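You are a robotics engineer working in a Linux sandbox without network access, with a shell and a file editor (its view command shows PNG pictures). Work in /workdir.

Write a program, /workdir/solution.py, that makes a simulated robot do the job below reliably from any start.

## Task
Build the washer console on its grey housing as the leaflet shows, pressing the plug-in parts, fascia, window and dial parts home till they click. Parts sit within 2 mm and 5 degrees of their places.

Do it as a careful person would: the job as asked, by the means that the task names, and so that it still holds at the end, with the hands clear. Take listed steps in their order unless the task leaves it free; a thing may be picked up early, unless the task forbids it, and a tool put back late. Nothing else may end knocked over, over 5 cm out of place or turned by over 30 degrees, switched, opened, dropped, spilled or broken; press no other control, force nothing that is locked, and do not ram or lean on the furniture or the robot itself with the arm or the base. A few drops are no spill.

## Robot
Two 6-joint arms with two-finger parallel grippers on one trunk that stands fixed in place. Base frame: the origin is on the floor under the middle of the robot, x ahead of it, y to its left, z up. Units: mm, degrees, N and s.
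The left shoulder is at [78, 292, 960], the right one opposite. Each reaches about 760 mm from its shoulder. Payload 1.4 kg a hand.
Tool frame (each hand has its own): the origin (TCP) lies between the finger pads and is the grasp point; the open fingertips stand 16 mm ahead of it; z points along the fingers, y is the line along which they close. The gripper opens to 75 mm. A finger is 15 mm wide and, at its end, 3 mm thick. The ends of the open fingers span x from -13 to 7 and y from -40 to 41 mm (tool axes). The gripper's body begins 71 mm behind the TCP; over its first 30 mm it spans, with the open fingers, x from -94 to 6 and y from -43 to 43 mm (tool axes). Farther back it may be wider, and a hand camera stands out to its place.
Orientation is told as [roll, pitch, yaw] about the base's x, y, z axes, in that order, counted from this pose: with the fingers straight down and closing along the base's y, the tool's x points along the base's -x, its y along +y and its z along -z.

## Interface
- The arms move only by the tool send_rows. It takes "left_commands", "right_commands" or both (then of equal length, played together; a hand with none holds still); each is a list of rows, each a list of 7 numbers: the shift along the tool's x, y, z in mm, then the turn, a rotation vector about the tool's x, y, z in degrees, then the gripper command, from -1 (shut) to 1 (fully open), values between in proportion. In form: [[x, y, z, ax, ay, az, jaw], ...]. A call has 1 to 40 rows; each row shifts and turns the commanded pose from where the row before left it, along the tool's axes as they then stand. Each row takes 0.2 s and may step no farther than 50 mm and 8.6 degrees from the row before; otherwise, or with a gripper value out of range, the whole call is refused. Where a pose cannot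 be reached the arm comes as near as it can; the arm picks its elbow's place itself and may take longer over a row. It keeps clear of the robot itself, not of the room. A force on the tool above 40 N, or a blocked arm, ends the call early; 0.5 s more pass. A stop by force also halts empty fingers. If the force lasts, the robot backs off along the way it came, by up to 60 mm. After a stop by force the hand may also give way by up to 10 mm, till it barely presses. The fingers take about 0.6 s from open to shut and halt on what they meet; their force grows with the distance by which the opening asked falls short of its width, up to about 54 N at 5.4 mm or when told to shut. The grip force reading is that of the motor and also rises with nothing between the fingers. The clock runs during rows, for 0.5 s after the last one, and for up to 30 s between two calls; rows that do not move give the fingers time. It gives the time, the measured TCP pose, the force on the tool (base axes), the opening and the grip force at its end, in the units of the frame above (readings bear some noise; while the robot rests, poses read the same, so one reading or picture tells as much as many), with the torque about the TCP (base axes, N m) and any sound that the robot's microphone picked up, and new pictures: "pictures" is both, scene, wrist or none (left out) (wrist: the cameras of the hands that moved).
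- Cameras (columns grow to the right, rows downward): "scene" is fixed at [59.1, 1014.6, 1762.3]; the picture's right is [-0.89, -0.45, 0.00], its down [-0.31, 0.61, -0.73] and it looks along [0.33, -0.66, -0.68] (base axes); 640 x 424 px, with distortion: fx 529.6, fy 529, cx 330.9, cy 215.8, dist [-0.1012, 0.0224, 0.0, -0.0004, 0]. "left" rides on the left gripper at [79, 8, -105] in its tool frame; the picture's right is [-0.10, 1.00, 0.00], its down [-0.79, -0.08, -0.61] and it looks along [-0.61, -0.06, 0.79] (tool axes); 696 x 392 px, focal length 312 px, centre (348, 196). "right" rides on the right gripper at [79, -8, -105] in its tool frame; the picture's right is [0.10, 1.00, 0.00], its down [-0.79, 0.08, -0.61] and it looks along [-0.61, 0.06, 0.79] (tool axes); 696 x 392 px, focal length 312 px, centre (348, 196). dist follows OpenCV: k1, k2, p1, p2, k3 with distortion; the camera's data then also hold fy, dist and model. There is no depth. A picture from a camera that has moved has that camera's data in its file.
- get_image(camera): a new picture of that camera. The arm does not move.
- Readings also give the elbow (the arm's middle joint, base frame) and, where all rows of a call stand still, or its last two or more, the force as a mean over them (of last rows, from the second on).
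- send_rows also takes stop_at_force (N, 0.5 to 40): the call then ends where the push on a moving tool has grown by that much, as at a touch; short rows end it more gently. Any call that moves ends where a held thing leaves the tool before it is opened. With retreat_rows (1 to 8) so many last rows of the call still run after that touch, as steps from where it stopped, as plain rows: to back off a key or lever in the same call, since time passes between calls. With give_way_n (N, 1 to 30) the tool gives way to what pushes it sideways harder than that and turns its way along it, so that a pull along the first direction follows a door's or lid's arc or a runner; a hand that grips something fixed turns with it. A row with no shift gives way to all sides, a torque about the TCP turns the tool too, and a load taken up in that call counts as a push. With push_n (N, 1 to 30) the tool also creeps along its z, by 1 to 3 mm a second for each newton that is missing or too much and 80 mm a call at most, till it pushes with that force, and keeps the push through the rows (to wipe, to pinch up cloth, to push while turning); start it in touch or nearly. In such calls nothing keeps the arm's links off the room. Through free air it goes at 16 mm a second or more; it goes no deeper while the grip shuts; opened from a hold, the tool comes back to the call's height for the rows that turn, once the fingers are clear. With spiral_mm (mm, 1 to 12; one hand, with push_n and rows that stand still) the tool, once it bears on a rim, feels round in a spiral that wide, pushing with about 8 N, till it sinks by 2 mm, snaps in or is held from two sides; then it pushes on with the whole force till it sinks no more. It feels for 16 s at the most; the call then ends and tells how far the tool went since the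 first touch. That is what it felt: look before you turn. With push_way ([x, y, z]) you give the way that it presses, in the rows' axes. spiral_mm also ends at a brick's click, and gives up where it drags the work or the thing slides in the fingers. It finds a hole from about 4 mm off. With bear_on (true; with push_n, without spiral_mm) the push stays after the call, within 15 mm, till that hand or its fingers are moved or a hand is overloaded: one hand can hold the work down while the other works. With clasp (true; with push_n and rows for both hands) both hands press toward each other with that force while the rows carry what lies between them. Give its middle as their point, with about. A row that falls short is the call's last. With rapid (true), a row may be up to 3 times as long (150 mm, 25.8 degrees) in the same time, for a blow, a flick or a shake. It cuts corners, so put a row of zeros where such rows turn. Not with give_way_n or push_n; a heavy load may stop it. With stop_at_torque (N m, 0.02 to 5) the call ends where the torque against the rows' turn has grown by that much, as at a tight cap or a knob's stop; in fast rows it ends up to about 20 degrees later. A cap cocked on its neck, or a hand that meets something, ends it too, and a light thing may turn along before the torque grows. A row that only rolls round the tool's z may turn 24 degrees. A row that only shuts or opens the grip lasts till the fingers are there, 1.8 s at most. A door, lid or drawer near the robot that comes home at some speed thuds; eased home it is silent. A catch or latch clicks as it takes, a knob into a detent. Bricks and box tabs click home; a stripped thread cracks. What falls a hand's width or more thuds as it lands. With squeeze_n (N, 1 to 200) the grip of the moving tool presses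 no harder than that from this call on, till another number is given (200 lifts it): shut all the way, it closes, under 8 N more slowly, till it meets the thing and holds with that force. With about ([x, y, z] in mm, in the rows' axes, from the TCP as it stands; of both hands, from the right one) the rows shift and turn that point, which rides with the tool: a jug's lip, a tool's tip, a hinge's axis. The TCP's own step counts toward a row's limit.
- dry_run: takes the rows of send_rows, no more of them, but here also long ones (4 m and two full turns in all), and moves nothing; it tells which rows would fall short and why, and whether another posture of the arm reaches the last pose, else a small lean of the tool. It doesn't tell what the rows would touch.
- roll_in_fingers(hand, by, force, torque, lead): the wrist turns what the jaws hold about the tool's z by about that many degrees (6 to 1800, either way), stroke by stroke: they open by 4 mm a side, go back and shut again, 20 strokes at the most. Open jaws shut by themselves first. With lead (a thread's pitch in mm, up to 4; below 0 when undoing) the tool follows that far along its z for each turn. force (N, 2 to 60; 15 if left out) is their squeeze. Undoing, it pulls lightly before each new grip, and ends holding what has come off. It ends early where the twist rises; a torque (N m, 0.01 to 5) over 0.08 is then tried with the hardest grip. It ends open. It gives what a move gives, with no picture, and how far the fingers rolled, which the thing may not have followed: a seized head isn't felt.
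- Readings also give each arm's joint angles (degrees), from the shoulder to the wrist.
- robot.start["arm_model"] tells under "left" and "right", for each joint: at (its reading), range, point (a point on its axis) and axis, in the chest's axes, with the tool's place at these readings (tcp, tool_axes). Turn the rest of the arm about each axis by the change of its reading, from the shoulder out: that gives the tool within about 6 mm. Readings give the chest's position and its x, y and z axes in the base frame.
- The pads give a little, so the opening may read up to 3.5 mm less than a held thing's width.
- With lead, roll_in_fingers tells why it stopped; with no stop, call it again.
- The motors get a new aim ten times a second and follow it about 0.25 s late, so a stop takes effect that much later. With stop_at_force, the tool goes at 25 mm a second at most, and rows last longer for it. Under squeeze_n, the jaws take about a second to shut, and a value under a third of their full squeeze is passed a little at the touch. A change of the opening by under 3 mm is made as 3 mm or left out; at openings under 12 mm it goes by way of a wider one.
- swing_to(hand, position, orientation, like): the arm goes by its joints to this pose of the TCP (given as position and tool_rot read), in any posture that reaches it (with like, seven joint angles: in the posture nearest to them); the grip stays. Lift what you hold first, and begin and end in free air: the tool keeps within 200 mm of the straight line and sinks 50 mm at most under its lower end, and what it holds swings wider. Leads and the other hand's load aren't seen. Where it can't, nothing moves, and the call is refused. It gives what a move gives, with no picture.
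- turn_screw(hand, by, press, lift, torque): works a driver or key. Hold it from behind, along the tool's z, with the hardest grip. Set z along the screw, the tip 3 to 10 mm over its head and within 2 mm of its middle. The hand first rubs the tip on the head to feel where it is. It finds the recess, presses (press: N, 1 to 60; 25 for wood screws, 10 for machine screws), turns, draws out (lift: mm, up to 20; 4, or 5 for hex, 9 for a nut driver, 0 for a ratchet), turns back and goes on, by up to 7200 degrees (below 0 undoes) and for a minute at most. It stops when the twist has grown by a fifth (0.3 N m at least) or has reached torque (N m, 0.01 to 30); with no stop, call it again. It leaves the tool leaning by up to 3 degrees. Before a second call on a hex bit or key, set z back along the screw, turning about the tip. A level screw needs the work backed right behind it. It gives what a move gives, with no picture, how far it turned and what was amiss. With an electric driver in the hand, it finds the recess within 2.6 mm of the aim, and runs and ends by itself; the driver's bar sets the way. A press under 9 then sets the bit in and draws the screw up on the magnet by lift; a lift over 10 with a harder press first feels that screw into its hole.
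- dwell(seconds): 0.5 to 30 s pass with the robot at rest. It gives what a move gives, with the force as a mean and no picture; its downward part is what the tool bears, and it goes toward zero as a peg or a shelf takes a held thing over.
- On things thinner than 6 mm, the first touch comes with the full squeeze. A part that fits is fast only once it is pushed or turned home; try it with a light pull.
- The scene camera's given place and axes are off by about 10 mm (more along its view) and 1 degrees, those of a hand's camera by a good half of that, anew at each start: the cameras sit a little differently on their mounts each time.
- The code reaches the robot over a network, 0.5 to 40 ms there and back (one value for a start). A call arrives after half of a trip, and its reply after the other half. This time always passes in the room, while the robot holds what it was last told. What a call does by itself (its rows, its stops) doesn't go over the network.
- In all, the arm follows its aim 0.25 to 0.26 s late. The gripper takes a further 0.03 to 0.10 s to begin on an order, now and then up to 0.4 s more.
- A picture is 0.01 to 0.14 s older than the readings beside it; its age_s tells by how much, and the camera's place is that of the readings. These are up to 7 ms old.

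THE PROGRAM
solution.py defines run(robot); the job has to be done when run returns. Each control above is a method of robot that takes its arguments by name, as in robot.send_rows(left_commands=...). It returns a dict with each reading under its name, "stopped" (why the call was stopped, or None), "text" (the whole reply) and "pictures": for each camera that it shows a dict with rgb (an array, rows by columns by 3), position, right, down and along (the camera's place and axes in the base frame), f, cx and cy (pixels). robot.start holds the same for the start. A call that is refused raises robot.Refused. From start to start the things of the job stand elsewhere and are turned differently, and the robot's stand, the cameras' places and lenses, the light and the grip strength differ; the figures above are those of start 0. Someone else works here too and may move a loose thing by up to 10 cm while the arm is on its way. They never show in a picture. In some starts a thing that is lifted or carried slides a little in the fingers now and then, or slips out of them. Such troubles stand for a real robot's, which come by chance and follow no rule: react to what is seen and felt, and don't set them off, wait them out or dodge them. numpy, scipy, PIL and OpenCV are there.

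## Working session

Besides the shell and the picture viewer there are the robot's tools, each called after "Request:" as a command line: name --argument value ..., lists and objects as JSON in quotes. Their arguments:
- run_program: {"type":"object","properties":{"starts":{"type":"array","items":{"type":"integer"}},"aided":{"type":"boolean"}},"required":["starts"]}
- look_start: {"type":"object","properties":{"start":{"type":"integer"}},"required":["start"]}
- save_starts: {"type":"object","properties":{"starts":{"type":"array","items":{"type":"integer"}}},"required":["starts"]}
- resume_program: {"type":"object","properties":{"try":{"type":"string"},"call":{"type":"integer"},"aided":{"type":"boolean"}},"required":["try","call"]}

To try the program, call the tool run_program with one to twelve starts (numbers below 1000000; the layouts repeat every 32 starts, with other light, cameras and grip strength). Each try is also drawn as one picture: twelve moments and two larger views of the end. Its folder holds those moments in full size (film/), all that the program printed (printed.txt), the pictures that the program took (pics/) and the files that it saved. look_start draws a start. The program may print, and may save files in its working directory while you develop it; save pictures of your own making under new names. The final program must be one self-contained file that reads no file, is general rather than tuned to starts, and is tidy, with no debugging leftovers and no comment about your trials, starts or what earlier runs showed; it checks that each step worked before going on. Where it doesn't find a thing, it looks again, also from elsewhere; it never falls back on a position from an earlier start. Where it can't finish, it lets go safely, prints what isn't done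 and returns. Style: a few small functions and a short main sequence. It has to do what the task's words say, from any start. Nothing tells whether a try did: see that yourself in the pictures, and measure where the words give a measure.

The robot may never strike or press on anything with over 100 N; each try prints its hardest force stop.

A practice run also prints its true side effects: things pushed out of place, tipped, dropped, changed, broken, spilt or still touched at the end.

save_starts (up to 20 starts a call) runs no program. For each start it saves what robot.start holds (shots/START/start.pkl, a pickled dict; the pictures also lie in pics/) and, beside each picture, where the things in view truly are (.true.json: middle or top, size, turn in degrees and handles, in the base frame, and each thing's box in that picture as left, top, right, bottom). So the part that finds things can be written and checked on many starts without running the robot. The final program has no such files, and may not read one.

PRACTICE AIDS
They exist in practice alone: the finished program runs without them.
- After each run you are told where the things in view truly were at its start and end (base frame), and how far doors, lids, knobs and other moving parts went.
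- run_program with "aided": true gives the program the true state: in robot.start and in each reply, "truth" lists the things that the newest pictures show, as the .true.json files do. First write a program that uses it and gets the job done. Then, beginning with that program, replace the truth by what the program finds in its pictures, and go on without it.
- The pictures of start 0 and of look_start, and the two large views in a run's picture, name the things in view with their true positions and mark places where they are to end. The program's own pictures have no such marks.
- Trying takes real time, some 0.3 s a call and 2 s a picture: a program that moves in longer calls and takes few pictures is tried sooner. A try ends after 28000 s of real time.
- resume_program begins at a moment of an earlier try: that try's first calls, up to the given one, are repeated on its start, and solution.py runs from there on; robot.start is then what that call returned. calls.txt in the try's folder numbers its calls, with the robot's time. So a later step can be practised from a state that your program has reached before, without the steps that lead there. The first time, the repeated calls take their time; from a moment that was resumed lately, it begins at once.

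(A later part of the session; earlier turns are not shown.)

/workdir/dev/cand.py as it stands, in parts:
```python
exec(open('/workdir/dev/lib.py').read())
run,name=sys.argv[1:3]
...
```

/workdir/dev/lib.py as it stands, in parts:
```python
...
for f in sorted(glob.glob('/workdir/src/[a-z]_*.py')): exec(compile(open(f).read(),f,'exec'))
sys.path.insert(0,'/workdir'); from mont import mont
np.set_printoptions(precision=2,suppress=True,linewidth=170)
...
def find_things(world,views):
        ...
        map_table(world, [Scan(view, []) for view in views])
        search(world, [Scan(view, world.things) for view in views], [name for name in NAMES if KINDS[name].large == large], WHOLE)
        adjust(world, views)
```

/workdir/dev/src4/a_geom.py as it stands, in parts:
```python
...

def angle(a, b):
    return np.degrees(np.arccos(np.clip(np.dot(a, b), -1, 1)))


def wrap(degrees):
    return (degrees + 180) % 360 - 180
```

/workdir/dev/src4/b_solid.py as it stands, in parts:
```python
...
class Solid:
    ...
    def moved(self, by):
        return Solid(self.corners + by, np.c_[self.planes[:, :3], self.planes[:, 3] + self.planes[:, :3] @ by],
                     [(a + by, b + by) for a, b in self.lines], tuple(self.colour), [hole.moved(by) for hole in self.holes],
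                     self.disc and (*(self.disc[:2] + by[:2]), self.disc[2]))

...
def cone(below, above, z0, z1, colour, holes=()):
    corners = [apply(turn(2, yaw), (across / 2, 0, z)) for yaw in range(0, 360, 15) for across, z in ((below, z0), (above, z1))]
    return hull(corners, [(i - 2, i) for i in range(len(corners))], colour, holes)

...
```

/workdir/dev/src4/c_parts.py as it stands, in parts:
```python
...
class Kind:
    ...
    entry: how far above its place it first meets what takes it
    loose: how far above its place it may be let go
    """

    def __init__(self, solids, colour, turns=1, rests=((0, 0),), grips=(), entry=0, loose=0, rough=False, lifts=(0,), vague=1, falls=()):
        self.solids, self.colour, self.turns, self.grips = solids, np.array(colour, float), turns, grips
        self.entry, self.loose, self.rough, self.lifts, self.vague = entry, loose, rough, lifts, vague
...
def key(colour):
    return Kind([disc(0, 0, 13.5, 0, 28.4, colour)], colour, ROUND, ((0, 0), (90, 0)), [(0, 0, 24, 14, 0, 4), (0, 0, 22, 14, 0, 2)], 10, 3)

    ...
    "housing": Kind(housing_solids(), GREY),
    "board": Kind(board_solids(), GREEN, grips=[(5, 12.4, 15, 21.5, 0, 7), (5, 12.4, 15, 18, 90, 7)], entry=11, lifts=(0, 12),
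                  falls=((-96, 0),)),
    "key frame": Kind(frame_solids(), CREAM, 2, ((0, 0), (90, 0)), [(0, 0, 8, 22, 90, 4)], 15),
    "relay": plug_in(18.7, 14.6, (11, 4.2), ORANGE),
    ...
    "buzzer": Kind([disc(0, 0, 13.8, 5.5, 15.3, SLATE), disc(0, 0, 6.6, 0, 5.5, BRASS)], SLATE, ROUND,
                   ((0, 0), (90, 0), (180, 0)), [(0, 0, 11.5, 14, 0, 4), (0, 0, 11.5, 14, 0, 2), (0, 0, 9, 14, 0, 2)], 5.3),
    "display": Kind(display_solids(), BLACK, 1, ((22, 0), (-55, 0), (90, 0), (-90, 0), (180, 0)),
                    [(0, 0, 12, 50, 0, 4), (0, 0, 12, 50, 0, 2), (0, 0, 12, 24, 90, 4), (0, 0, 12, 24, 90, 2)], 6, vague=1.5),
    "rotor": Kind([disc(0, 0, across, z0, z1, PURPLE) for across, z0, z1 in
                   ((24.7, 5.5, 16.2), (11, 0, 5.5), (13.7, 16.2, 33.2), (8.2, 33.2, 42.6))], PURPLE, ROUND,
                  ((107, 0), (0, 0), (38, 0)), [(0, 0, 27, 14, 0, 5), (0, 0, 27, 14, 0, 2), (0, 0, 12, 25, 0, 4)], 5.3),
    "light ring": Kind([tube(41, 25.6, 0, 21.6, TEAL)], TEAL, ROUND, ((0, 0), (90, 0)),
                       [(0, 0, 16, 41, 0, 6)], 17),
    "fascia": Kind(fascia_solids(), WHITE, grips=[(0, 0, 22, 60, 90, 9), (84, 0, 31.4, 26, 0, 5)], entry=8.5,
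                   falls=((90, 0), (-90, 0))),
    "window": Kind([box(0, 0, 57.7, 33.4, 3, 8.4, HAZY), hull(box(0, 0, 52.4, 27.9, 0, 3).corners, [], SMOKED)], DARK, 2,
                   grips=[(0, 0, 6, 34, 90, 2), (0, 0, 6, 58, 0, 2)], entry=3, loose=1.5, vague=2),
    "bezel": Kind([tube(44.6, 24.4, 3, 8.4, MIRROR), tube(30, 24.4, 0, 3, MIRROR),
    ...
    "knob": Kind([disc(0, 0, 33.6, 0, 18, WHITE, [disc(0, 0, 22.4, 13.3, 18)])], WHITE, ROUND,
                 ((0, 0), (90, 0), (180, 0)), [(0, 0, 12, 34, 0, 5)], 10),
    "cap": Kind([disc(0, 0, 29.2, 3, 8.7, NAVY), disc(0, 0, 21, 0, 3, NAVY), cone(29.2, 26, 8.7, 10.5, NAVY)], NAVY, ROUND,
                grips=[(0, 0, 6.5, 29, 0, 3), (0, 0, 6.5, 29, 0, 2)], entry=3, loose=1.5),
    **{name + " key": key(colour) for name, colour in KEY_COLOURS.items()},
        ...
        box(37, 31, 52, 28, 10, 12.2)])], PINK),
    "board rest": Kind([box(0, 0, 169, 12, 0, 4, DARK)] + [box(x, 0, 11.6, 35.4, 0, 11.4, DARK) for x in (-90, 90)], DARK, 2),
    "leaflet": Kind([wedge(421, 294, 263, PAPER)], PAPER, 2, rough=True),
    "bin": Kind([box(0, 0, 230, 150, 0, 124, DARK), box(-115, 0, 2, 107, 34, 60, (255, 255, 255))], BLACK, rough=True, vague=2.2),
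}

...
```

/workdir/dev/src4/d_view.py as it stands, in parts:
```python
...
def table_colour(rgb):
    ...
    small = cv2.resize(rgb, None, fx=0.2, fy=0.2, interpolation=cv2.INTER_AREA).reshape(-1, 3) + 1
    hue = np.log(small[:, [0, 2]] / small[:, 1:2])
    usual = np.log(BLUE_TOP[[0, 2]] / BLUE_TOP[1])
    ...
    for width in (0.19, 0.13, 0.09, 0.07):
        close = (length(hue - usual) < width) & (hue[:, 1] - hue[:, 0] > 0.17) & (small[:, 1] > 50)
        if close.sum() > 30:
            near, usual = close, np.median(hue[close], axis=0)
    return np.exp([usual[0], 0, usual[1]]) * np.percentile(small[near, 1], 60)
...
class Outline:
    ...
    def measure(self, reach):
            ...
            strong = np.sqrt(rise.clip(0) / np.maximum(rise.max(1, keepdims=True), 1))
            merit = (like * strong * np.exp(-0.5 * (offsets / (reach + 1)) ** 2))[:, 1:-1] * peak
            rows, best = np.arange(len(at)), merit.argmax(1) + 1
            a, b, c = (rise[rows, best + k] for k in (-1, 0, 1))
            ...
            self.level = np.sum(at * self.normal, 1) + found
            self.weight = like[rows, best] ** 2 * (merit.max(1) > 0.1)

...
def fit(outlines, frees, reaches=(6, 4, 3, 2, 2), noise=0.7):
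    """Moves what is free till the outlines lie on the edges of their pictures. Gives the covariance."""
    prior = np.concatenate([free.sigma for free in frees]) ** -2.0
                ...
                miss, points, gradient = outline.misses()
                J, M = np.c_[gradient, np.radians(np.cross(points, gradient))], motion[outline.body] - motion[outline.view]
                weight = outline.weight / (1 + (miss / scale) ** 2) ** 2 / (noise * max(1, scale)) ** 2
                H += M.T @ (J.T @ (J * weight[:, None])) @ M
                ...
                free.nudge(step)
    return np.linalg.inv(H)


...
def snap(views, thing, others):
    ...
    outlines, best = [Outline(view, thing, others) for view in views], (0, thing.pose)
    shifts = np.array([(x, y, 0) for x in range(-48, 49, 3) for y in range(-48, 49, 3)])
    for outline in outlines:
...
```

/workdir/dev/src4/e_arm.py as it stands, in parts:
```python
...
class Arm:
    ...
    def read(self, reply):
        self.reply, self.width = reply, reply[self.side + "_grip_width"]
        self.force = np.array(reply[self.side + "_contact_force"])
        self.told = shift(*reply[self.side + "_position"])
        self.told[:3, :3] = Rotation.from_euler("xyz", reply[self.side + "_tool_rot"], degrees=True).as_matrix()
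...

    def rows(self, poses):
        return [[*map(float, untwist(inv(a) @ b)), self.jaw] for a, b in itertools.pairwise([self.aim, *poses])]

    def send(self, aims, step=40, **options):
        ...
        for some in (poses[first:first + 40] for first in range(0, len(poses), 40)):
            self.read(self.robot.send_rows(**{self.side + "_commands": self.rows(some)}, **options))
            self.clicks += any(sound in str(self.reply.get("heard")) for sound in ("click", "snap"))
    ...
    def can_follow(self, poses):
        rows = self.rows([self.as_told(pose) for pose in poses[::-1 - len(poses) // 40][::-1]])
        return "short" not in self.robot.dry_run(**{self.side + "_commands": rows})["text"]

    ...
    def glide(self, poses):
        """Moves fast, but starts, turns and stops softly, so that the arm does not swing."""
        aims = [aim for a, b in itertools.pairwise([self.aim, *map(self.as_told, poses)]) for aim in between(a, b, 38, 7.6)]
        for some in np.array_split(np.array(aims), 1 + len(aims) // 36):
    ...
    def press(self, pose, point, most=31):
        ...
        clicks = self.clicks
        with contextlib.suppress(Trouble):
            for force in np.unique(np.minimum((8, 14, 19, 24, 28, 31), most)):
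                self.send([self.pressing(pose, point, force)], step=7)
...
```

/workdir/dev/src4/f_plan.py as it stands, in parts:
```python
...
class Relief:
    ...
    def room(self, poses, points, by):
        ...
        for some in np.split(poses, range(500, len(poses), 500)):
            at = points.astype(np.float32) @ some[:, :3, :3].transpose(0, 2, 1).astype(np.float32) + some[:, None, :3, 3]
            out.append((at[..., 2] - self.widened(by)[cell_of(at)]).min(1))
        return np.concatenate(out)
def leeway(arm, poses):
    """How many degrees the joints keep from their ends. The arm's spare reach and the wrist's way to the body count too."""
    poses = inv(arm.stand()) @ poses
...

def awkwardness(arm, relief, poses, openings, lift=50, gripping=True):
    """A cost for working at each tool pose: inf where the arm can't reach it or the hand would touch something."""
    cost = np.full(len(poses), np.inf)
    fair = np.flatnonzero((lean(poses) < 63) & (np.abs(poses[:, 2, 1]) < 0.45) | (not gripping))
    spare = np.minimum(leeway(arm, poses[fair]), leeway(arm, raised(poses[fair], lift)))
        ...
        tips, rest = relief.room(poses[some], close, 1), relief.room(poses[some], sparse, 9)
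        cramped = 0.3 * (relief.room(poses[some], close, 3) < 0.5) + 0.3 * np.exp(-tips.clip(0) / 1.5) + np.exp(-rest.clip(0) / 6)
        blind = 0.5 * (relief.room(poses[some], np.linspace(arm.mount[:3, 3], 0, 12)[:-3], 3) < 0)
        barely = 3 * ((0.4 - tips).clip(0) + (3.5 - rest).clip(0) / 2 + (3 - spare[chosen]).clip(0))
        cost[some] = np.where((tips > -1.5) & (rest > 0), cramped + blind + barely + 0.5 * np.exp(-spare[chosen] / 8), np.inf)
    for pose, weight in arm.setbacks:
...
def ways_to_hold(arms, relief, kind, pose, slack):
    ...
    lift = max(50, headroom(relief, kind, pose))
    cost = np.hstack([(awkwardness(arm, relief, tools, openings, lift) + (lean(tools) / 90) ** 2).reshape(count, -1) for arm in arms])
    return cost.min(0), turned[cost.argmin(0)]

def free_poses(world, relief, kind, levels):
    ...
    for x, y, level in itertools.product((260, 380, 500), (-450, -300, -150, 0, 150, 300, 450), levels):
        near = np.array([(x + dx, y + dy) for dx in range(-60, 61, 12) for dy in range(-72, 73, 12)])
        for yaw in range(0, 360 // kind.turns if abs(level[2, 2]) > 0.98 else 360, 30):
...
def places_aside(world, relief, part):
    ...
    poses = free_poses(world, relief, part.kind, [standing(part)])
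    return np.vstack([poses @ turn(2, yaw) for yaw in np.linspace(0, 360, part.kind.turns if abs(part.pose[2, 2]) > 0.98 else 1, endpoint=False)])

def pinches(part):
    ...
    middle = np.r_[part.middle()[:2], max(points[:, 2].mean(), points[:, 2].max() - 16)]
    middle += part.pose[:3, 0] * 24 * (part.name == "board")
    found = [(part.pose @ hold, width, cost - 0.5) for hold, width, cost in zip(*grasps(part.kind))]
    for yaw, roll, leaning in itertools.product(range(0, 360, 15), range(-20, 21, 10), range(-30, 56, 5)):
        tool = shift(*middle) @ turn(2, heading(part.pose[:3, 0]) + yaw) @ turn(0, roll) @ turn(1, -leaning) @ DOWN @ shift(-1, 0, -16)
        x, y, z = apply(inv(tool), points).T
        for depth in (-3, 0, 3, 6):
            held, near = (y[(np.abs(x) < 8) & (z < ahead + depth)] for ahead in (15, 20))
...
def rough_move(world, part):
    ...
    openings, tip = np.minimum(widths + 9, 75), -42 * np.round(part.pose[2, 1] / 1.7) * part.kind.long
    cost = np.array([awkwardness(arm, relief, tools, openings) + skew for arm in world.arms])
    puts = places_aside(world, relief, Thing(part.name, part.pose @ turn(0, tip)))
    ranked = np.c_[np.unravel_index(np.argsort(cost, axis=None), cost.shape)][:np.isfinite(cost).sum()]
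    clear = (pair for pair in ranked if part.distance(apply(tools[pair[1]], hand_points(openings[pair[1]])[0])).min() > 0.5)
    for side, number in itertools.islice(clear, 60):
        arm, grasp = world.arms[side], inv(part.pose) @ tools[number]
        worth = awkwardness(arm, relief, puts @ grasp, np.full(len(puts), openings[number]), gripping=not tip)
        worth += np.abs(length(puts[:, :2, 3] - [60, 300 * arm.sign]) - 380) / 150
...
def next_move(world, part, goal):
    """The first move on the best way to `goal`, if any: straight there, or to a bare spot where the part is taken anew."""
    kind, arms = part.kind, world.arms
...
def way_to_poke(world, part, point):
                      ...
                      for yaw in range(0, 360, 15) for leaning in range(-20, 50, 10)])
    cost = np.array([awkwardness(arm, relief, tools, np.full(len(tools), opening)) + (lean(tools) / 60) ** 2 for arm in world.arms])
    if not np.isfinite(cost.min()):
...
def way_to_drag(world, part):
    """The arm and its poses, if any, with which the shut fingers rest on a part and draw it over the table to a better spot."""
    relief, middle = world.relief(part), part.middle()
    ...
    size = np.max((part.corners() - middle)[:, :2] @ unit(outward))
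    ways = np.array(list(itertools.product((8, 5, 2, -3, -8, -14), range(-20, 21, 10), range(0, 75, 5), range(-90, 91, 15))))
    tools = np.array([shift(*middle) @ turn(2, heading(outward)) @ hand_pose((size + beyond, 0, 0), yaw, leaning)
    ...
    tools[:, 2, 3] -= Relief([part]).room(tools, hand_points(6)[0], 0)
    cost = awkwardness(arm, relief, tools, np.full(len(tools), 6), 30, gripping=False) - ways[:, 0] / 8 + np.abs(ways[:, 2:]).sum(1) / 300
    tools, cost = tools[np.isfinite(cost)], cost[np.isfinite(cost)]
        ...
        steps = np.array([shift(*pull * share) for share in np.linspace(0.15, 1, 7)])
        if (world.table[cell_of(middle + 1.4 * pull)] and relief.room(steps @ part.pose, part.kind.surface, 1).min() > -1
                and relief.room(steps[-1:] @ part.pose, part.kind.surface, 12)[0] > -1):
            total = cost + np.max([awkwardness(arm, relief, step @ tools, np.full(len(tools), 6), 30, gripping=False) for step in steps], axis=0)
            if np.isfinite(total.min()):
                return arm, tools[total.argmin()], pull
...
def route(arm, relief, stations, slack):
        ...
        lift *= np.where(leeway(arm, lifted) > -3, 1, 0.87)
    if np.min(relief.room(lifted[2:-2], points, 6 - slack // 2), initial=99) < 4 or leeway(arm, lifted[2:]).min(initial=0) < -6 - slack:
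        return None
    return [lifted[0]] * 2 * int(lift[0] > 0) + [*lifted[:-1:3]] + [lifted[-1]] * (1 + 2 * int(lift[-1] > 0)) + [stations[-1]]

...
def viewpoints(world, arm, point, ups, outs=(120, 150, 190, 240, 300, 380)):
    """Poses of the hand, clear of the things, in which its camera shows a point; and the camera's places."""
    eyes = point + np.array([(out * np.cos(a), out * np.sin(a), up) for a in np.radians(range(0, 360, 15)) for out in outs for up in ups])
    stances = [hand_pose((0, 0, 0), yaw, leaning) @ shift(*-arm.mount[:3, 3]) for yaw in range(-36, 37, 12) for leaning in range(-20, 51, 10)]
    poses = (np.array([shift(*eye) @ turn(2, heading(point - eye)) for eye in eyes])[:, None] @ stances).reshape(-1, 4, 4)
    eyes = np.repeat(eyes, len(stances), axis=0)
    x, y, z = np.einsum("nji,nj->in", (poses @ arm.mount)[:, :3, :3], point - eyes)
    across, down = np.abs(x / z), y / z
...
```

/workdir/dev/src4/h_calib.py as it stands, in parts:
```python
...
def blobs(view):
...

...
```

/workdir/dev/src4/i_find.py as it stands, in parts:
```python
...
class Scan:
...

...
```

```bash
cd /workdir; cat > /tmp/e.py <<'E'
exec(open('/workdir/dev/ed.py').read())
sub('a_geom','''def angle(a, b):
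    return np.degrees(np.arccos(np.clip(np.dot(a, b), -1, 1)))


def wrap(degrees):
    return (degrees + 180) % 360 - 180
''','''def lattice(*lines):
    """All points with one coordinate from each line."""
    return np.array(list(itertools.product(*lines)), float)
''')
f='b_solid'
sub(f,'''                     [(a + by, b + by) for a, b in self.lines], tuple(self.colour), [hole.moved(by) for hole in self.holes],
                     self.disc and''','''                     [(a + by, b + by) for a, b in self.lines], tuple(self.colour),
                     [hole.moved(by) for hole in self.holes], self.disc and''')
sub(f,'''for yaw in range(0, 360, 15) for across, z in ((below''','''for yaw in range(0, 360, 15)
               for across, z in ((below''')
f='c_parts'
sub(f,'''    loose: how far above its place it may be let go
''','''    loose: how far above its place it may be let go
    rough: it only stands in the way, and is not modelled closely
    lifts: how far above the table it may lie
    vague: how far its colours may differ from the model's
''')
sub(f,'''entry=0, loose=0, rough=False, lifts=(0,), vague=1, falls=()):''','''entry=0, loose=0,
                 rough=False, lifts=(0,), vague=1, falls=()):''')
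sub(f,'''    return Kind([disc(0, 0, 13.5, 0, 28.4, colour)], colour, ROUND, ((0, 0), (90, 0)), [(0, 0, 24, 14, 0, 4), (0, 0, 22, 14, 0, 2)], 10, 3)''',
'''    grips = [(0, 0, 24, 14, 0, 4), (0, 0, 22, 14, 0, 2)]
    return Kind([disc(0, 0, 13.5, 0, 28.4, colour)], colour, ROUND, ((0, 0), (90, 0)), grips, entry=10, loose=3)''')
sub(f,'''(5, 12.4, 15, 18, 90, 7)], entry=11, lifts=(0, 12),
                  falls=''','''(5, 12.4, 15, 18, 90, 7)],
                  entry=11, lifts=(0, 12), falls=''')
sub(f,'''[(0, 0, 8, 22, 90, 4)], 15),''','''[(0, 0, 8, 22, 90, 4)], entry=15),''')
sub(f,'''((0, 0), (90, 0), (180, 0)), [(0, 0, 11.5, 14, 0, 4), (0, 0, 11.5, 14, 0, 2), (0, 0, 9, 14, 0, 2)], 5.3),''','''((0, 0), (90, 0), (180, 0)), [(0, 0, 11.5, 14, 0, 4), (0, 0, 11.5, 14, 0, 2), (0, 0, 9, 14, 0, 2)],
                   entry=5.3),''')
sub(f,'''(0, 0, 12, 24, 90, 2)], 6, vague=1.5),''','''(0, 0, 12, 24, 90, 2)],
                    entry=6, vague=1.5),''')
sub(f,'''(0, 0, 12, 25, 0, 4)], 5.3),''','''(0, 0, 12, 25, 0, 4)],
                  entry=5.3),''')
sub(f,'''[(0, 0, 16, 41, 0, 6)], 17),''','''[(0, 0, 16, 41, 0, 6)], entry=17),''')
sub(f,'''[(0, 0, 12, 34, 0, 5)], 10),''','''[(0, 0, 12, 34, 0, 5)], entry=10),''')
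sub(f,'''[], SMOKED)], DARK, 2,
                   grips=''','''[], SMOKED)],
                   DARK, 2, grips=''')
sub(f,'''10.5, NAVY)], NAVY, ROUND,
                grips=''','''10.5, NAVY)],
                NAVY, ROUND, grips=''')
sub(f,'''for x in (-90, 90)], DARK, 2),''','''for x in (-90, 90)],
                       DARK, 2),''')
sub(f,'''(255, 255, 255))], BLACK, rough=True''','''(255, 255, 255))],
                BLACK, rough=True''')
f='d_view'
sub(f,'''    hue = np.log(small[:, [0, 2]] / small[:, 1:2])''','''    tint = np.log(small[:, [0, 2]] / small[:, 1:2])''')
sub(f,'''(length(hue - usual) < width) & (hue[:, 1] - hue[:, 0] > 0.17)''','''(length(tint - usual) < width) & (tint[:, 1] - tint[:, 0] > 0.17)''')
sub(f,'''np.median(hue[close], axis=0)''','''np.median(tint[close], axis=0)''')
sub(f,'''merit = (like * strong''','''worth = (like * strong''')
sub(f,'''merit.argmax(1) + 1''','''worth.argmax(1) + 1''')
sub(f,'''(merit.max(1) > 0.1)''','''(worth.max(1) > 0.1)''')
sub(f,'''                J, M = np.c_[gradient, np.radians(np.cross(points, gradient))], motion[outline.body] - motion[outline.view]
''','''                J = np.c_[gradient, np.radians(np.cross(points, gradient))]
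                M = motion[outline.body] - motion[outline.view]
''')
sub(f,'''their pictures. Gives the covariance."""''','''their pictures."""''')
sub(f,'''    return np.linalg.inv(H)
''','')
sub(f,'''    shifts = np.array([(x, y, 0) for x in range(-48, 49, 3) for y in range(-48, 49, 3)])''','''    shifts = 3 * lattice(range(-16, 17), range(-16, 17), [0])''')
f='e_arm'
sub(f,'''        self.force = np.array(reply[self.side + "_contact_force"])
''','')
sub(f,'''        aims = [aim for a, b in itertools.pairwise([self.aim, *map(self.as_told, poses)]) for aim in between(a, b, 38, 7.6)]''','''        stations = [self.aim, *map(self.as_told, poses)]
        aims = [aim for a, b in itertools.pairwise(stations) for aim in between(a, b, 38, 7.6)]''')
sub(f,'''    def rows(self, poses):
        return [[*map(float, untwist(inv(a) @ b)), self.jaw] for a, b in itertools.pairwise([self.aim, *poses])]
''','''    def call(self, control, aims, **options):
        """Hands the robot the rows that lead through poses as it reads them. Gives its reply."""
        rows = [[*map(float, untwist(inv(a) @ b)), self.jaw] for a, b in itertools.pairwise([self.aim, *aims])]
        try:
            return control(**{self.side + "_commands": rows}, **options)
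        except self.robot.Refused as refusal:
            raise Trouble(f"the {self.side} arm refused a move") from refusal
''')
sub(f,'''self.read(self.robot.send_rows(**{self.side + "_commands": self.rows(some)}, **options))''','''self.read(self.call(self.robot.send_rows, some, **options))''')
sub(f,'''        rows = self.rows([self.as_told(pose) for pose in poses[::-1 - len(poses) // 40][::-1]])
        return "short" not in self.robot.dry_run(**{self.side + "_commands": rows})["text"]''','''        aims = [self.as_told(pose) for pose in poses[::-1 - len(poses) // 40][::-1]]
        return "short" not in self.call(self.robot.dry_run, aims)["text"]''')
f='f_plan'
sub(f,'''            at = points.astype(np.float32) @ some[:, :3, :3].transpose(0, 2, 1).astype(np.float32) + some[:, None, :3, 3]
''','''            turns = some[:, :3, :3].transpose(0, 2, 1).astype(np.float32)
            at = points.astype(np.float32) @ turns + some[:, None, :3, 3]
''')
sub(f,'''The arm's spare reach and the wrist's way to the body count too."""''','''Spare reach and the wrist's way to the body count too."""''')
sub(f,'''        cramped = 0.3 * (relief.room(poses[some], close, 3) < 0.5) + 0.3 * np.exp(-tips.clip(0) / 1.5) + np.exp(-rest.clip(0) / 6)
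''','''        cramped = 0.3 * (relief.room(poses[some], close, 3) < 0.5) + 0.3 * np.exp(-tips.clip(0) / 1.5)
        cramped += np.exp(-rest.clip(0) / 6) + 0.5 * np.exp(-spare[chosen] / 8)
''')
sub(f,'''cramped + blind + barely + 0.5 * np.exp(-spare[chosen] / 8), np.inf)''','''cramped + blind + barely, np.inf)''')
sub(f,'''def awkwardness(arm, relief, poses, openings, lift=50, gripping=True):
    """A cost for working at each tool pose: inf where the arm can't reach it or the hand would touch something."""
    cost = np.full(len(poses), np.inf)
''','''def awkwardness(arm, relief, poses, openings, lift=50, gripping=True):
    """A cost for working at each tool pose: inf where the arm can't reach it or the hand would touch something."""
    cost, openings = np.full(len(poses), np.inf), np.broadcast_to(openings, len(poses))
''')
sub(f,'''    cost = np.hstack([(awkwardness(arm, relief, tools, openings, lift) + (lean(tools) / 90) ** 2).reshape(count, -1) for arm in arms])''','''    cost = np.hstack([(awkwardness(arm, relief, tools, openings, lift) + (lean(tools) / 90) ** 2).reshape(count, -1)
                      for arm in arms])''')
sub(f,'''        near = np.array([(x + dx, y + dy) for dx in range(-60, 61, 12) for dy in range(-72, 73, 12)])''','''        near = 12 * lattice(range(-5, 6), range(-6, 7)) + (x, y)''')
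sub(f,'''    return np.vstack([poses @ turn(2, yaw) for yaw in np.linspace(0, 360, part.kind.turns if abs(part.pose[2, 2]) > 0.98 else 1, endpoint=False)])''','''    count = part.kind.turns if abs(part.pose[2, 2]) > 0.98 else 1
    return np.vstack([poses @ turn(2, 360 * i / count) for i in range(count)])''')
sub(f,'''    middle += part.pose[:3, 0] * 24 * (part.name == "board")
''','''    if part.name == "board":  # its tall block leaves no room for a finger at the middle
        middle += 24 * part.pose[:3, 0]
''')
sub(f,'''        tool = shift(*middle) @ turn(2, heading(part.pose[:3, 0]) + yaw) @ turn(0, roll) @ turn(1, -leaning) @ DOWN @ shift(-1, 0, -16)
''','''        tool = shift(*middle) @ turn(2, heading(part.pose[:3, 0]) + yaw) @ turn(0, roll) @ turn(1, -leaning)
        tool = tool @ DOWN @ shift(-1, 0, -16)
''')
sub(f,'''    clear = (pair for pair in ranked if part.distance(apply(tools[pair[1]], hand_points(openings[pair[1]])[0])).min() > 0.5)''','''    clear = ((side, number) for side, number in ranked
             if part.distance(apply(tools[number], hand_points(openings[number])[0])).min() > 0.5)''')
sub(f,'''np.full(len(puts), openings[number]), gripping''','''openings[number], gripping''')
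sub(f,'''if any: straight there, or to a bare spot where the part is taken anew."""''','''if any: straight there, or to a bare spot for a new grip."""''')
sub(f,'''tools, np.full(len(tools), opening))''','''tools, opening)''')
sub(f,'''"""The arm and its poses, if any, with which the shut fingers rest on a part and draw it over the table to a better spot."""''','''"""The arm, its pose and the pull, if any, with which the shut fingers draw a part to a better spot."""''')
sub(f,'''np.array(list(itertools.product((8, 5, 2, -3, -8, -14), range(-20, 21, 10), range(0, 75, 5), range(-90, 91, 15))))''','''lattice((8, 5, 2, -3, -8, -14), range(-20, 21, 10), range(0, 75, 5), range(-90, 91, 15))''')
sub(f,'''    cost = awkwardness(arm, relief, tools, np.full(len(tools), 6), 30, gripping=False) - ways''','''    trouble = functools.partial(awkwardness, arm, relief, openings=6, lift=30, gripping=False)
    cost = trouble(tools) - ways''')
sub(f,'''        if (world.table[cell_of(middle + 1.4 * pull)] and relief.room(steps @ part.pose, part.kind.surface, 1).min() > -1
                and relief.room(steps[-1:] @ part.pose, part.kind.surface, 12)[0] > -1):
            total = cost + np.max([awkwardness(arm, relief, step @ tools, np.full(len(tools), 6), 30, gripping=False) for step in steps], axis=0)
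''','''        on_way, at_end = (relief.room(steps @ part.pose, part.kind.surface, by) for by in (1, 12))
        if world.table[cell_of(middle + 1.4 * pull)] and min(*on_way, at_end[-1]) > -1:
            total = cost + np.max([trouble(step @ tools) for step in steps], axis=0)
''')
sub(f,'''    if np.min(relief.room(lifted[2:-2], points, 6 - slack // 2), initial=99) < 4 or leeway(arm, lifted[2:]).min(initial=0) < -6 - slack:
        return None
    return [lifted[0]] * 2 * int(lift[0] > 0) + [*lifted[:-1:3]] + [lifted[-1]] * (1 + 2 * int(lift[-1] > 0)) + [stations[-1]]''','''    if np.any(relief.room(lifted[2:-2], points, 6 - slack // 2) < 4) or np.any(leeway(arm, lifted[2:]) < -6 - slack):
        return None
    rise, sink = ([lifted[end]] * 2 * int(lift[end] > 0) for end in (0, -1))
    return [*rise, *lifted[:-1:3], lifted[-1], *sink, stations[-1]]''')
sub(f,'''    eyes = point + np.array([(out * np.cos(a), out * np.sin(a), up) for a in np.radians(range(0, 360, 15)) for out in outs for up in ups])
    stances = [hand_pose((0, 0, 0), yaw, leaning) @ shift(*-arm.mount[:3, 3]) for yaw in range(-36, 37, 12) for leaning in range(-20, 51, 10)]
    poses = (np.array([shift(*eye) @ turn(2, heading(point - eye)) for eye in eyes])[:, None] @ stances).reshape(-1, 4, 4)
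    eyes = np.repeat(eyes, len(stances), axis=0)
''','''    eyes = point + [apply(turn(2, way), (out, 0, up)) for way, out, up in lattice(range(0, 360, 15), outs, ups)]
    stances = [hand_pose((0, 0, 0), yaw, leaning) @ shift(*-arm.mount[:3, 3])
               for yaw, leaning in lattice(range(-36, 37, 12), range(-20, 51, 10))]
    poses = np.array([shift(*eye) @ turn(2, heading(point - eye)) for eye in eyes])[:, None] @ stances
    poses, eyes = poses.reshape(-1, 4, 4), np.repeat(eyes, len(stances), axis=0)
''')
sub(f,'''    fair = np.flatnonzero((across < 0.8) & (down > -0.42) & (down < np.clip(across - 0.35, -0.15, 0.3)) & (leeway(arm, poses) > 6))
    relief = world.relief(world.other(arm).held)
''','''    in_picture = (across < 0.8) & (down > -0.42) & (down < np.clip(across - 0.35, -0.15, 0.3))
    fair, relief = np.flatnonzero(in_picture & (leeway(arm, poses) > 6)), world.relief(world.other(arm).held)
''')
sub(f,'''meets its place. The best come first."""''','''meets its place, the best first."""''')
sub(f,'''raised(work, part.kind.entry)), Body(part.solids''','''raised(work, part.kind.entry)),
               Body(part.solids''')
f='g_see'
sub(f,'''    near = [body for body in others if not isinstance(body, Thing) or''','''    near = [body for body in others
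            if not isinstance(body, Thing) or''')
sub(f,'''"""Fits a thing to the arms' last views from each guess, and keeps the best, favouring the first. Gives its support."""''','''"""Fits a thing to the arms' last views from each guess. Keeps the best, favouring the first; gives its support."""''')
f='h_calib'
sub(f,'''    alone = np.flatnonzero(view.shows(boxes[:, :2], 1) & view.shows(boxes[:, :2] + boxes[:, 2:4], 0) & (size > 11) & (far < 650))
    return middles[alone], np.array([[*view.hues[labels == i].mean(0)[:2], np.log(size[i])] for i in alone]).reshape(-1, 3)''','''    whole = view.shows(boxes[:, :2], 1) & view.shows(boxes[:, :2] + boxes[:, 2:4], 0)
    alone = np.flatnonzero(whole & (size > 11) & (far < 650))
    looks = [[*view.hues[labels == i].mean(0)[:2], np.log(size[i])] for i in alone]
    return middles[alone], np.reshape(looks, (-1, 3))''')
f='i_find'
sub(f,'''        self.depth[widened(cv2.resize(hidden.reshape(self.depth[2::4, 2::4].shape).astype(np.uint8), view.size), 8) > 0] = 0
''','''        hidden = cv2.resize(hidden.reshape(self.depth[2::4, 2::4].shape).astype(np.uint8), view.size)
        self.depth[widened(hidden, 8) > 0] = 0
''')
sub(f,'''                depth[on > 0] = far[on > 0, 0]
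                odd[on > 0] = ndimage.minimum_filter(unlike(self.view.hues[part], colour, thing.kind.vague), 3)[on > 0] * 0.8
''','''                unexplained = ndimage.minimum_filter(unlike(self.view.hues[part], colour, thing.kind.vague), 3)
                depth[on > 0], odd[on > 0] = far[on > 0, 0], 0.8 * unexplained[on > 0]
''')
sub(f,'''        return (sample(self.odd, at) - (0 if colour is None else unlike(sample(self.view.hues, at), colour, vague))) * shown, shown''','''        wrong = 0 if colour is None else unlike(sample(self.view.hues, at), colour, vague)
        return (sample(self.odd, at) - wrong) * shown, shown''')
sub(f,'''        if not (which == 0).any():
            return np.zeros((2, len(shifts)))
        area = (stride * far / self.view.focal[0]) ** 2 * (rays @ self.view.pose[:3, 2]) ** 3
        on = which == 0
        return np.array(self.gain(self.eye + rays[on] * depth[on, None] + shifts[:, None], colour[on], thing.kind.vague)) @ area[on]''','''        if not (on := which == 0).any():
            return np.zeros((2, len(shifts)))
        area = (stride * far / self.view.focal[0]) ** 2 * (rays @ self.view.pose[:3, 2]) ** 3
        points = self.eye + rays[on] * depth[on, None] + shifts[:, None]
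        return np.array(self.gain(points, colour[on], thing.kind.vague)) @ area[on]''')
sub(f,'''    offsets, yaws, fits = np.dstack(np.meshgrid(span, span, indexing="ij")), np.arange(0, 180, 3 if kind.large else 20 if long > wide + 15 else 180), []
''','''    offsets, fits = np.dstack(np.meshgrid(span, span, indexing="ij")), []
    yaws = np.arange(0, 180, 3 if kind.large else 20 if long > wide + 15 else 180)
''')
sub(f,'''    pin = np.array([(PIN[0] + x, PIN[1] + y, z) for x in range(-4, 5, 2) for y in range(-4, 5, 2) for z in (8, 11, 14)])
    poses = housing.pose, housing.pose @ turn(2, 180)
    here, there = (fused(scans, apply(pose, pin), np.multiply(KEY_COLOURS["red"], 0.7))[0].clip(0).mean() for pose in poses)''','''    pin, red = lattice(range(-4, 5, 2), range(-4, 5, 2), (8, 11, 14)) + (*PIN, 0), np.multiply(KEY_COLOURS["red"], 0.7)
    poses = housing.pose, housing.pose @ turn(2, 180)
    here, there = (fused(scans, apply(pose, pin), red)[0].clip(0).mean() for pose in poses)''')
sub(f,'''"""Fits a thing to the edges in the scans. Gives its score, from 0 to 1. Where it is expected, its colours count less."""''','''"""Fits a thing to the edges in the scans. Gives its score, in which colours count less where it is expected."""''')
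cut(f,'def best_pose(','def may_lean(','''def likely_poses(scans, sought, place, rest):
    """Gains and things: how a thing that lies tilted as `rest` fills best what looks odd about `place`."""
    kind = sought.kind
    shifts = lattice(range(-3, 4), range(-3, 4), [0]) * np.clip(kind.radius / 8, 1.7, 3)
    step = 180 if kind.large else 10 if kind.radius > 25 else 20
    yaws = np.arange(0, 360 / (kind.turns if abs(rest[2, 2]) > 0.98 else 1), step)
    things = [Thing(sought.name, place @ turn(2, yaw) @ rest, kind) for yaw in yaws]
    gains = np.array([merit(scans, thing, shifts)[0] for thing in things])
    if np.abs(farthest := shifts[gains.max(0).argmax()]).max() == shifts.max() and gains.max() > 0:
        things = [Thing(thing.name, shift(*1.5 * farthest) @ thing.pose, kind) for thing in things]
        gains = np.array([merit(scans, thing, shifts)[0] for thing in things])
    return [(gains[i].max(), Thing(sought.name, shift(*shifts[gains[i].argmax()]) @ things[i].pose, kind))
            for i in np.argsort(-gains.max(1))[:3]]


def best_pose(scans, sought, place, heading_seen, known, thorough):
    """The best fit of a kind of thing near a place: its score and the thing."""
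    kind = sought.kind
    around = place + UP * min(kind.height, 12) + 0.6 * kind.radius * lattice((-1, 0, 1), (-1, 0, 1), [0])
    seen = [scan.gain(around[None], kind.colour)[1].mean() * scan.worth(place) for scan in scans]
    scans = [scans[i] for i in np.argsort(seen)[::-1][:4] if seen[i] > 0.2 * max(seen)]
    tried = [(gain, 1 if rest is kind.rests[0] else 0.85, thing)
             for rest in (kind.all_rests if sought.fallen else kind.rests) if scans
             for gain, thing in likely_poses(scans, sought, shift(*place) @ turn(2, heading_seen), rest)]
    fits = [(likely * refined(scans, thing, known), thing)
            for gain, likely, thing in tried if gain > max(0, 0.7 * max(each[0] for each in tried))]
    for score, thing in sorted(fits, key=lambda pair: -pair[0])[:thorough * (2 - kind.large)]:
        if score > 0.02 and may_lean(score, thing, known):
            fits.append(best_lean(scans, thing, known))
        if score > 0.15 and abs(thing.pose[2, 2]) < 0.98:
            body = shift(*apply(thing.pose, kind.solids[0].middle))
            twin = Thing(thing.name, body @ turn(2, 180) @ inv(body) @ thing.pose, kind)
            fits.append((0.85 * refined(scans, twin, known), twin))
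    return max(fits, key=lambda pair: pair[0], default=(0, None))


''')
sub(f,'''    poor = score < (FOUND + 0.1 if thing.kind.large else 0.45)
    return poor and bool(thing.kind.grips) and min(other.distance(apply(thing.pose, thing.kind.surface)).min() for other in known) < 6''','''    """Whether a part fits poorly and lies close to another thing."""
    poor, surface = score < (FOUND + 0.1 if thing.kind.large else 0.45), apply(thing.pose, thing.kind.surface)
    return poor and bool(thing.kind.grips) and any(other.distance(surface).min() < 6 for other in known)''')
sub(f,'def leaning(','def best_lean(')
sub(f,'''np.array([(x, y, 0) for x in range(-2, 3) for y in range(-2, 3)]) * (4''','''lattice(range(-2, 3), range(-2, 3), [0]) * (4''')
sub(f,'''    tilts = [apply(turn(2, way), (tilt, 0, 0)) * steepness for way in range(0, 360, 45) for tilt in (15, 35, 60)[:2 + large]]''','''    tilts = [apply(turn(2, way), (tilt, 0, 0)) * steepness
             for way, tilt in lattice(range(0, 360, 45), (15, 35, 60)[:2 + large])]''')
sub(f,'''        guess = Thing(thing.name, resting(relief, Thing(thing.name, frame @ twist(np.r_[0, 0, 0, tilt]) @ inv(frame) @ thing.pose)))
''','''        guess = Thing(thing.name, frame @ twist(np.r_[0, 0, 0, tilt]) @ inv(frame) @ thing.pose)
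        guess.pose = resting(relief, guess)
''')
sub(f,'''            for cell, yaw in candidates(scans, thing.kind, floor + (lift + thing.kind.level) * UP, usable, counts''','''            for cell, yaw in candidates(scans, thing.kind, floor + (lift + thing.kind.level) * UP, usable,
                                        counts''')
sub(f,'''    grid = np.dstack([*np.meshgrid(*[np.arange(0, n, 4) + c for n, c in zip(CELLS, CORNER)], indexing="ij"), np.full(CELLS // 4, TABLE)])
    odd, weight = fused(scans, grid)
''','''    grid = lattice(*[np.arange(0, n, 4) + c for n, c in zip(CELLS, CORNER)], [TABLE]).reshape(*CELLS // 4, 3)
    odd, weight = fused(scans, grid)
''')
sub(f,'''    table = cv2.fillConvexPoly(np.zeros_like(bare), cv2.boxPoints(cv2.minAreaRect(wide[:, ::-1].astype(np.int32))).astype(np.int32), 1)
    world.table, world.bare = (np.kron(cells, np.ones((4, 4))) > 0 for cells in''','''    corners = cv2.boxPoints(cv2.minAreaRect(wide[:, ::-1].astype(np.int32)))
    table = cv2.fillConvexPoly(np.zeros_like(bare), corners.astype(np.int32), 1)
    world.table, world.bare = (np.kron(cells, np.ones((4, 4))) > 0
                               for cells in''')
sub(f,'''for arm in world.arms] + [Free([thing], lying_doubt''','''for arm in world.arms]
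        frees += [Free([thing], lying_doubt''')
f='j_look'
sub(f,'''            with contextlib.suppress(Trouble):
                travel(world, arm, shift(60, 300 * arm.sign) @ turn(2, way * arm.sign) @ hand_pose((out, 0, z), yaw * arm.sign, leaning))''','''            pose = turn(2, way * arm.sign) @ hand_pose((out, 0, z), yaw * arm.sign, leaning)
            with contextlib.suppress(Trouble):
                travel(world, arm, shift(60, 300 * arm.sign) @ pose)''')
sub(f,'''        search(world, [Scan(view, world.things) for view in views], [name for name in NAMES if KINDS[name].large == large], WHOLE)''','''        look_for(world, [name for name in NAMES if KINDS[name].large == large], views)''')
sub(f,'''    return max((each for each in world.group(thing) if each is thing or each.kind.bulk > 5000), key=lambda each: each.middle()[2])''','''    large = [each for each in world.group(thing) if each is thing or each.kind.bulk > 5000]
    return max(large, key=lambda each: each.middle()[2])''')
sub(f,'fits.append(leaning(','fits.append(best_lean(')
sub(f,'''    """Finds a thing anew, with all that is built onto it: where it was, farther off, anywhere, or by a close look at likely places."""''','''    """Finds a thing anew, with all that is built onto it.

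    It looks where the thing was, then farther off, then over the whole table, then closely at likely places.
    """''')
sub(f,'''        fits = sightings(world, as_one(group), known, views, spot[:2] + np.array([[-1], [1]]) * (reach + radius) if up else WHOLE)''','''        area = spot[:2] + np.array([[-1], [1]]) * (reach + radius) if up else WHOLE
        fits = sightings(world, as_one(group), known, views, area)''')
sub(f,'''    shown, edges = sum(len(outline.local) for outline in outlines if outline.body is thing) > 25, support(outlines, thing)
''','''    shown, edges = sum(len(each.local) for each in outlines if each.body is thing) > 25, support(outlines, thing)
''')
sub(f,'''    if shown and edges + max(share, edges / 2) < 0.7 * 0.8 ** thing.alarms or thing.kind.long''','''    gone = shown and edges + max(share, edges / 2) < 0.7 * 0.8 ** thing.alarms
    if gone or thing.kind.long''')
f='k_work'
sub(f,'''    heights = np.r_[np.linspace(high, low, steps), low, low, low]
    arm.shake([raised(place, height) @ inv(arm.in_hand) for height in heights]''','''    levels = np.r_[np.linspace(high, low, steps), low, low, low]
    arm.shake([raised(place, level) @ inv(arm.in_hand) for level in levels]''')
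sub(f,'''            arm.press(host.pose @ seat @ inv(arm.in_hand), apply(host.pose @ seat, (*clicks, 0)), 24 if kind.loose else 31)
            if kind.loose and arm.clicks == heard:
                part.pose = raised(host.pose @ seat, 1.5)
                let_go(arm, 5)
                raise Trouble(f"the {part.name} lies in its seat but has not clicked")
''','''            press_home(arm, host.pose @ seat, clicks)
''')
sub(f,'''def fit_in(world''','''def press_home(arm, place, point):
    """Presses the held part into its place. A flat one that doesn't click is left there, for the fingertips."""
    part, flat = arm.held, arm.held.kind.loose > 0
    if not arm.press(place @ inv(arm.in_hand), apply(place, (*point, 0)), 24 if flat else 31) and flat:
        part.pose = raised(place, 1.5)
        let_go(arm, 5)
        raise Trouble(f"the {part.name} lies in its seat but has not clicked")


def fit_in(world''')
sub(f,'''    edges = best_guess(world, eyes, part, guesses, np.r_[1, 1, 1.5, np.full(3, 40 / part.kind.radius)], shift(*part.middle()))''','''    doubt = np.r_[1, 1, 1.5, np.full(3, 40 / part.kind.radius)]
    edges = best_guess(world, eyes, part, guesses, doubt, shift(*part.middle()))''')
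sub(f,'''np.full(len(puts), round(arm.width) + 6))''','''round(arm.width) + 6)''')
sub(f,'''        except Trouble as trouble:
            why = str(trouble)''','''        except (Trouble, ValueError) as trouble:  # a ValueError: a fit or a plan had nothing to go by
            why = str(trouble)''')
sub(f,'''    except (Trouble, Lost) as trouble:''','''    except (Trouble, Lost, ValueError) as trouble:''')
sub('/workdir/dev/lib.py','''sys.path.insert(0,'/workdir')''','''exec(open('/workdir/dev/extra.py').read())
sys.path.insert(0,'/workdir')''')
open('/workdir/dev/extra.py','w').write('''def angle(a, b): return np.degrees(np.arccos(np.clip(np.dot(a, b), -1, 1)))
def wrap(degrees): return (degrees + 180) % 360 - 180
''')
sub('/workdir/dev/trace.py','''T0=time.time()''','''T0=time.time()
def angle(a, b): return np.degrees(np.arccos(np.clip(np.dot(a, b), -1, 1)))
def wrap(degrees): return (degrees + 180) % 360 - 180
Arm.force=property(lambda a:np.array(a.reply[a.side+'_contact_force']) if hasattr(a,'reply') else np.zeros(3))''')
E
python3 /tmp/e.py && awk 'length($0)>120 {print FILENAME": "FNR": "$0}' src/[a-z]_*.py; python3 dev/unused.py | grep -v "shadows .* \(x\|y\|i\|z0\|z1\|colour\|across\|name\|step\)$"; grep -n "fit(" src/*.py | grep -v "refit\|misfit\|def "
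```

```text
unused attr measured_at
long observe 27
long fit_in 26
shadows __init__ disc
src/g_see.py:77:            fit(outlines, frees, reaches)
src/g_see.py:106:        fit(outlines, [free], reaches)
src/h_calib.py:21:        fit([Outline(view, body, riders=False) for view, body in zip(views, fingers)], [free], reaches)
src/i_find.py:259:        fit([outline for view in views for outline in outlines_in(view, things)], frees, reaches)
```

```bash
cd /workdir; ls; ls dev src; wc -l src/*; cat dev/build.sh; cat dev/par2.sh
```

```text
__pycache__
dev
exp
geo.py
k1.py
k2.py
lst.py
mont.py
pics
rot.py
runs
shots
solution.py
src
start0
tri.py
v
zoom.py
dev:
armfit.py
back.py
bfit.py
bfit2.py
big0.pkl
big12.pkl
big18.pkl
big3.pkl
big31.pkl
big5.pkl
big7.pkl
big8.pkl
bindims.py
binshape.py
binviews.py
build.sh
cal1.py
cams0.pkl
cams12.pkl
cams18.pkl
cams3.pkl
cams31.pkl
cams5.pkl
cams7.pkl
cams8.pkl
cand.py
colours.py
cpshow.py
crop.py
crops.py
dragtest.py
droptest.py
ed.py
extra.py
ffit.py
fl1.pkl
flip.py
flip2.py
gt0.pkl
gt12.pkl
gt18.pkl
gt3.pkl
gt31.pkl
gt5.pkl
gt7.pkl
gt8.pkl
harness.py
keyvar.py
keyvar2.py
lay.py
lib.py
made_107.pkl
mkcp.py
ob1.pkl
ob2.pkl
off047_start104.pkl
off047_start105.pkl
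off047_start106.pkl
off047_start107.pkl
off050_start108.pkl
off050_start109.pkl
off050_start110.pkl
off050_start111.pkl
off053_start112.pkl
off053_start113.pkl
off053_start114.pkl
off053_start115.pkl
off056_start116.pkl
off056_start118.pkl
off056_start120.pkl
off056_start122.pkl
offsurvey.py
ortho.py
par.pkl
par2.sh
pm.py
poses0.pkl
poses1.pkl
pr.sh
refind.py
refine.py
roughtest.py
runs16.txt
shape.py
show.py
slidtest.py
small.py
small2.py
sol_056.py
sol_058.py
src0
src1
src2
src3
src4
stats.py
surveyonly.py
th0.pkl
th12.pkl
th18.pkl
th3.pkl
th31.pkl
th5.pkl
th7.pkl
th8.pkl
trace.py
unused.py
virtual.py
wincand.py
winvar.py
zoomthing.py

src:
a_geom.py
b_solid.py
c_parts.py
d_view.py
e_arm.py
f_plan.py
g_see.py
h_calib.py
i_find.py
j_look.py
k_work.py
    87 src/a_geom.py
   158 src/b_solid.py
   222 src/c_parts.py
   241 src/d_view.py
   236 src/e_arm.py
   356 src/f_plan.py
   117 src/g_see.py
    87 src/h_calib.py
   261 src/i_find.py
   161 src/j_look.py
   318 src/k_work.py
  2244 total
#!/bin/bash
# build.sh            final program;  build.sh t   with tracing;  build.sh t CHECKPOINT [steps]  resume
cd /workdir; cat src/[a-z]_*.py > solution.py
[ -n "$1" ] && cat dev/trace.py >> solution.py
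[ -n "$2" ] && echo "RESUME='$(realpath $2)'; UPTO=${3:-99}" >> solution.py
python3 -c "import ast;ast.parse(open('solution.py').read())"; wc -l solution.py
#!/bin/bash
# par2.sh script args...  : splits the args over two processes
export OMP_NUM_THREADS=1; s=$1; shift; a=(); b=(); i=0
for x in "$@"; do if (( i++ % 2 )); then b+=($x); else a+=($x); fi; done
python3 $s "${a[@]}" > /tmp/pa.txt 2>&1 & python3 $s "${b[@]}" > /tmp/pb.txt 2>&1; wait; cat /tmp/pa.txt /tmp/pb.txt
```

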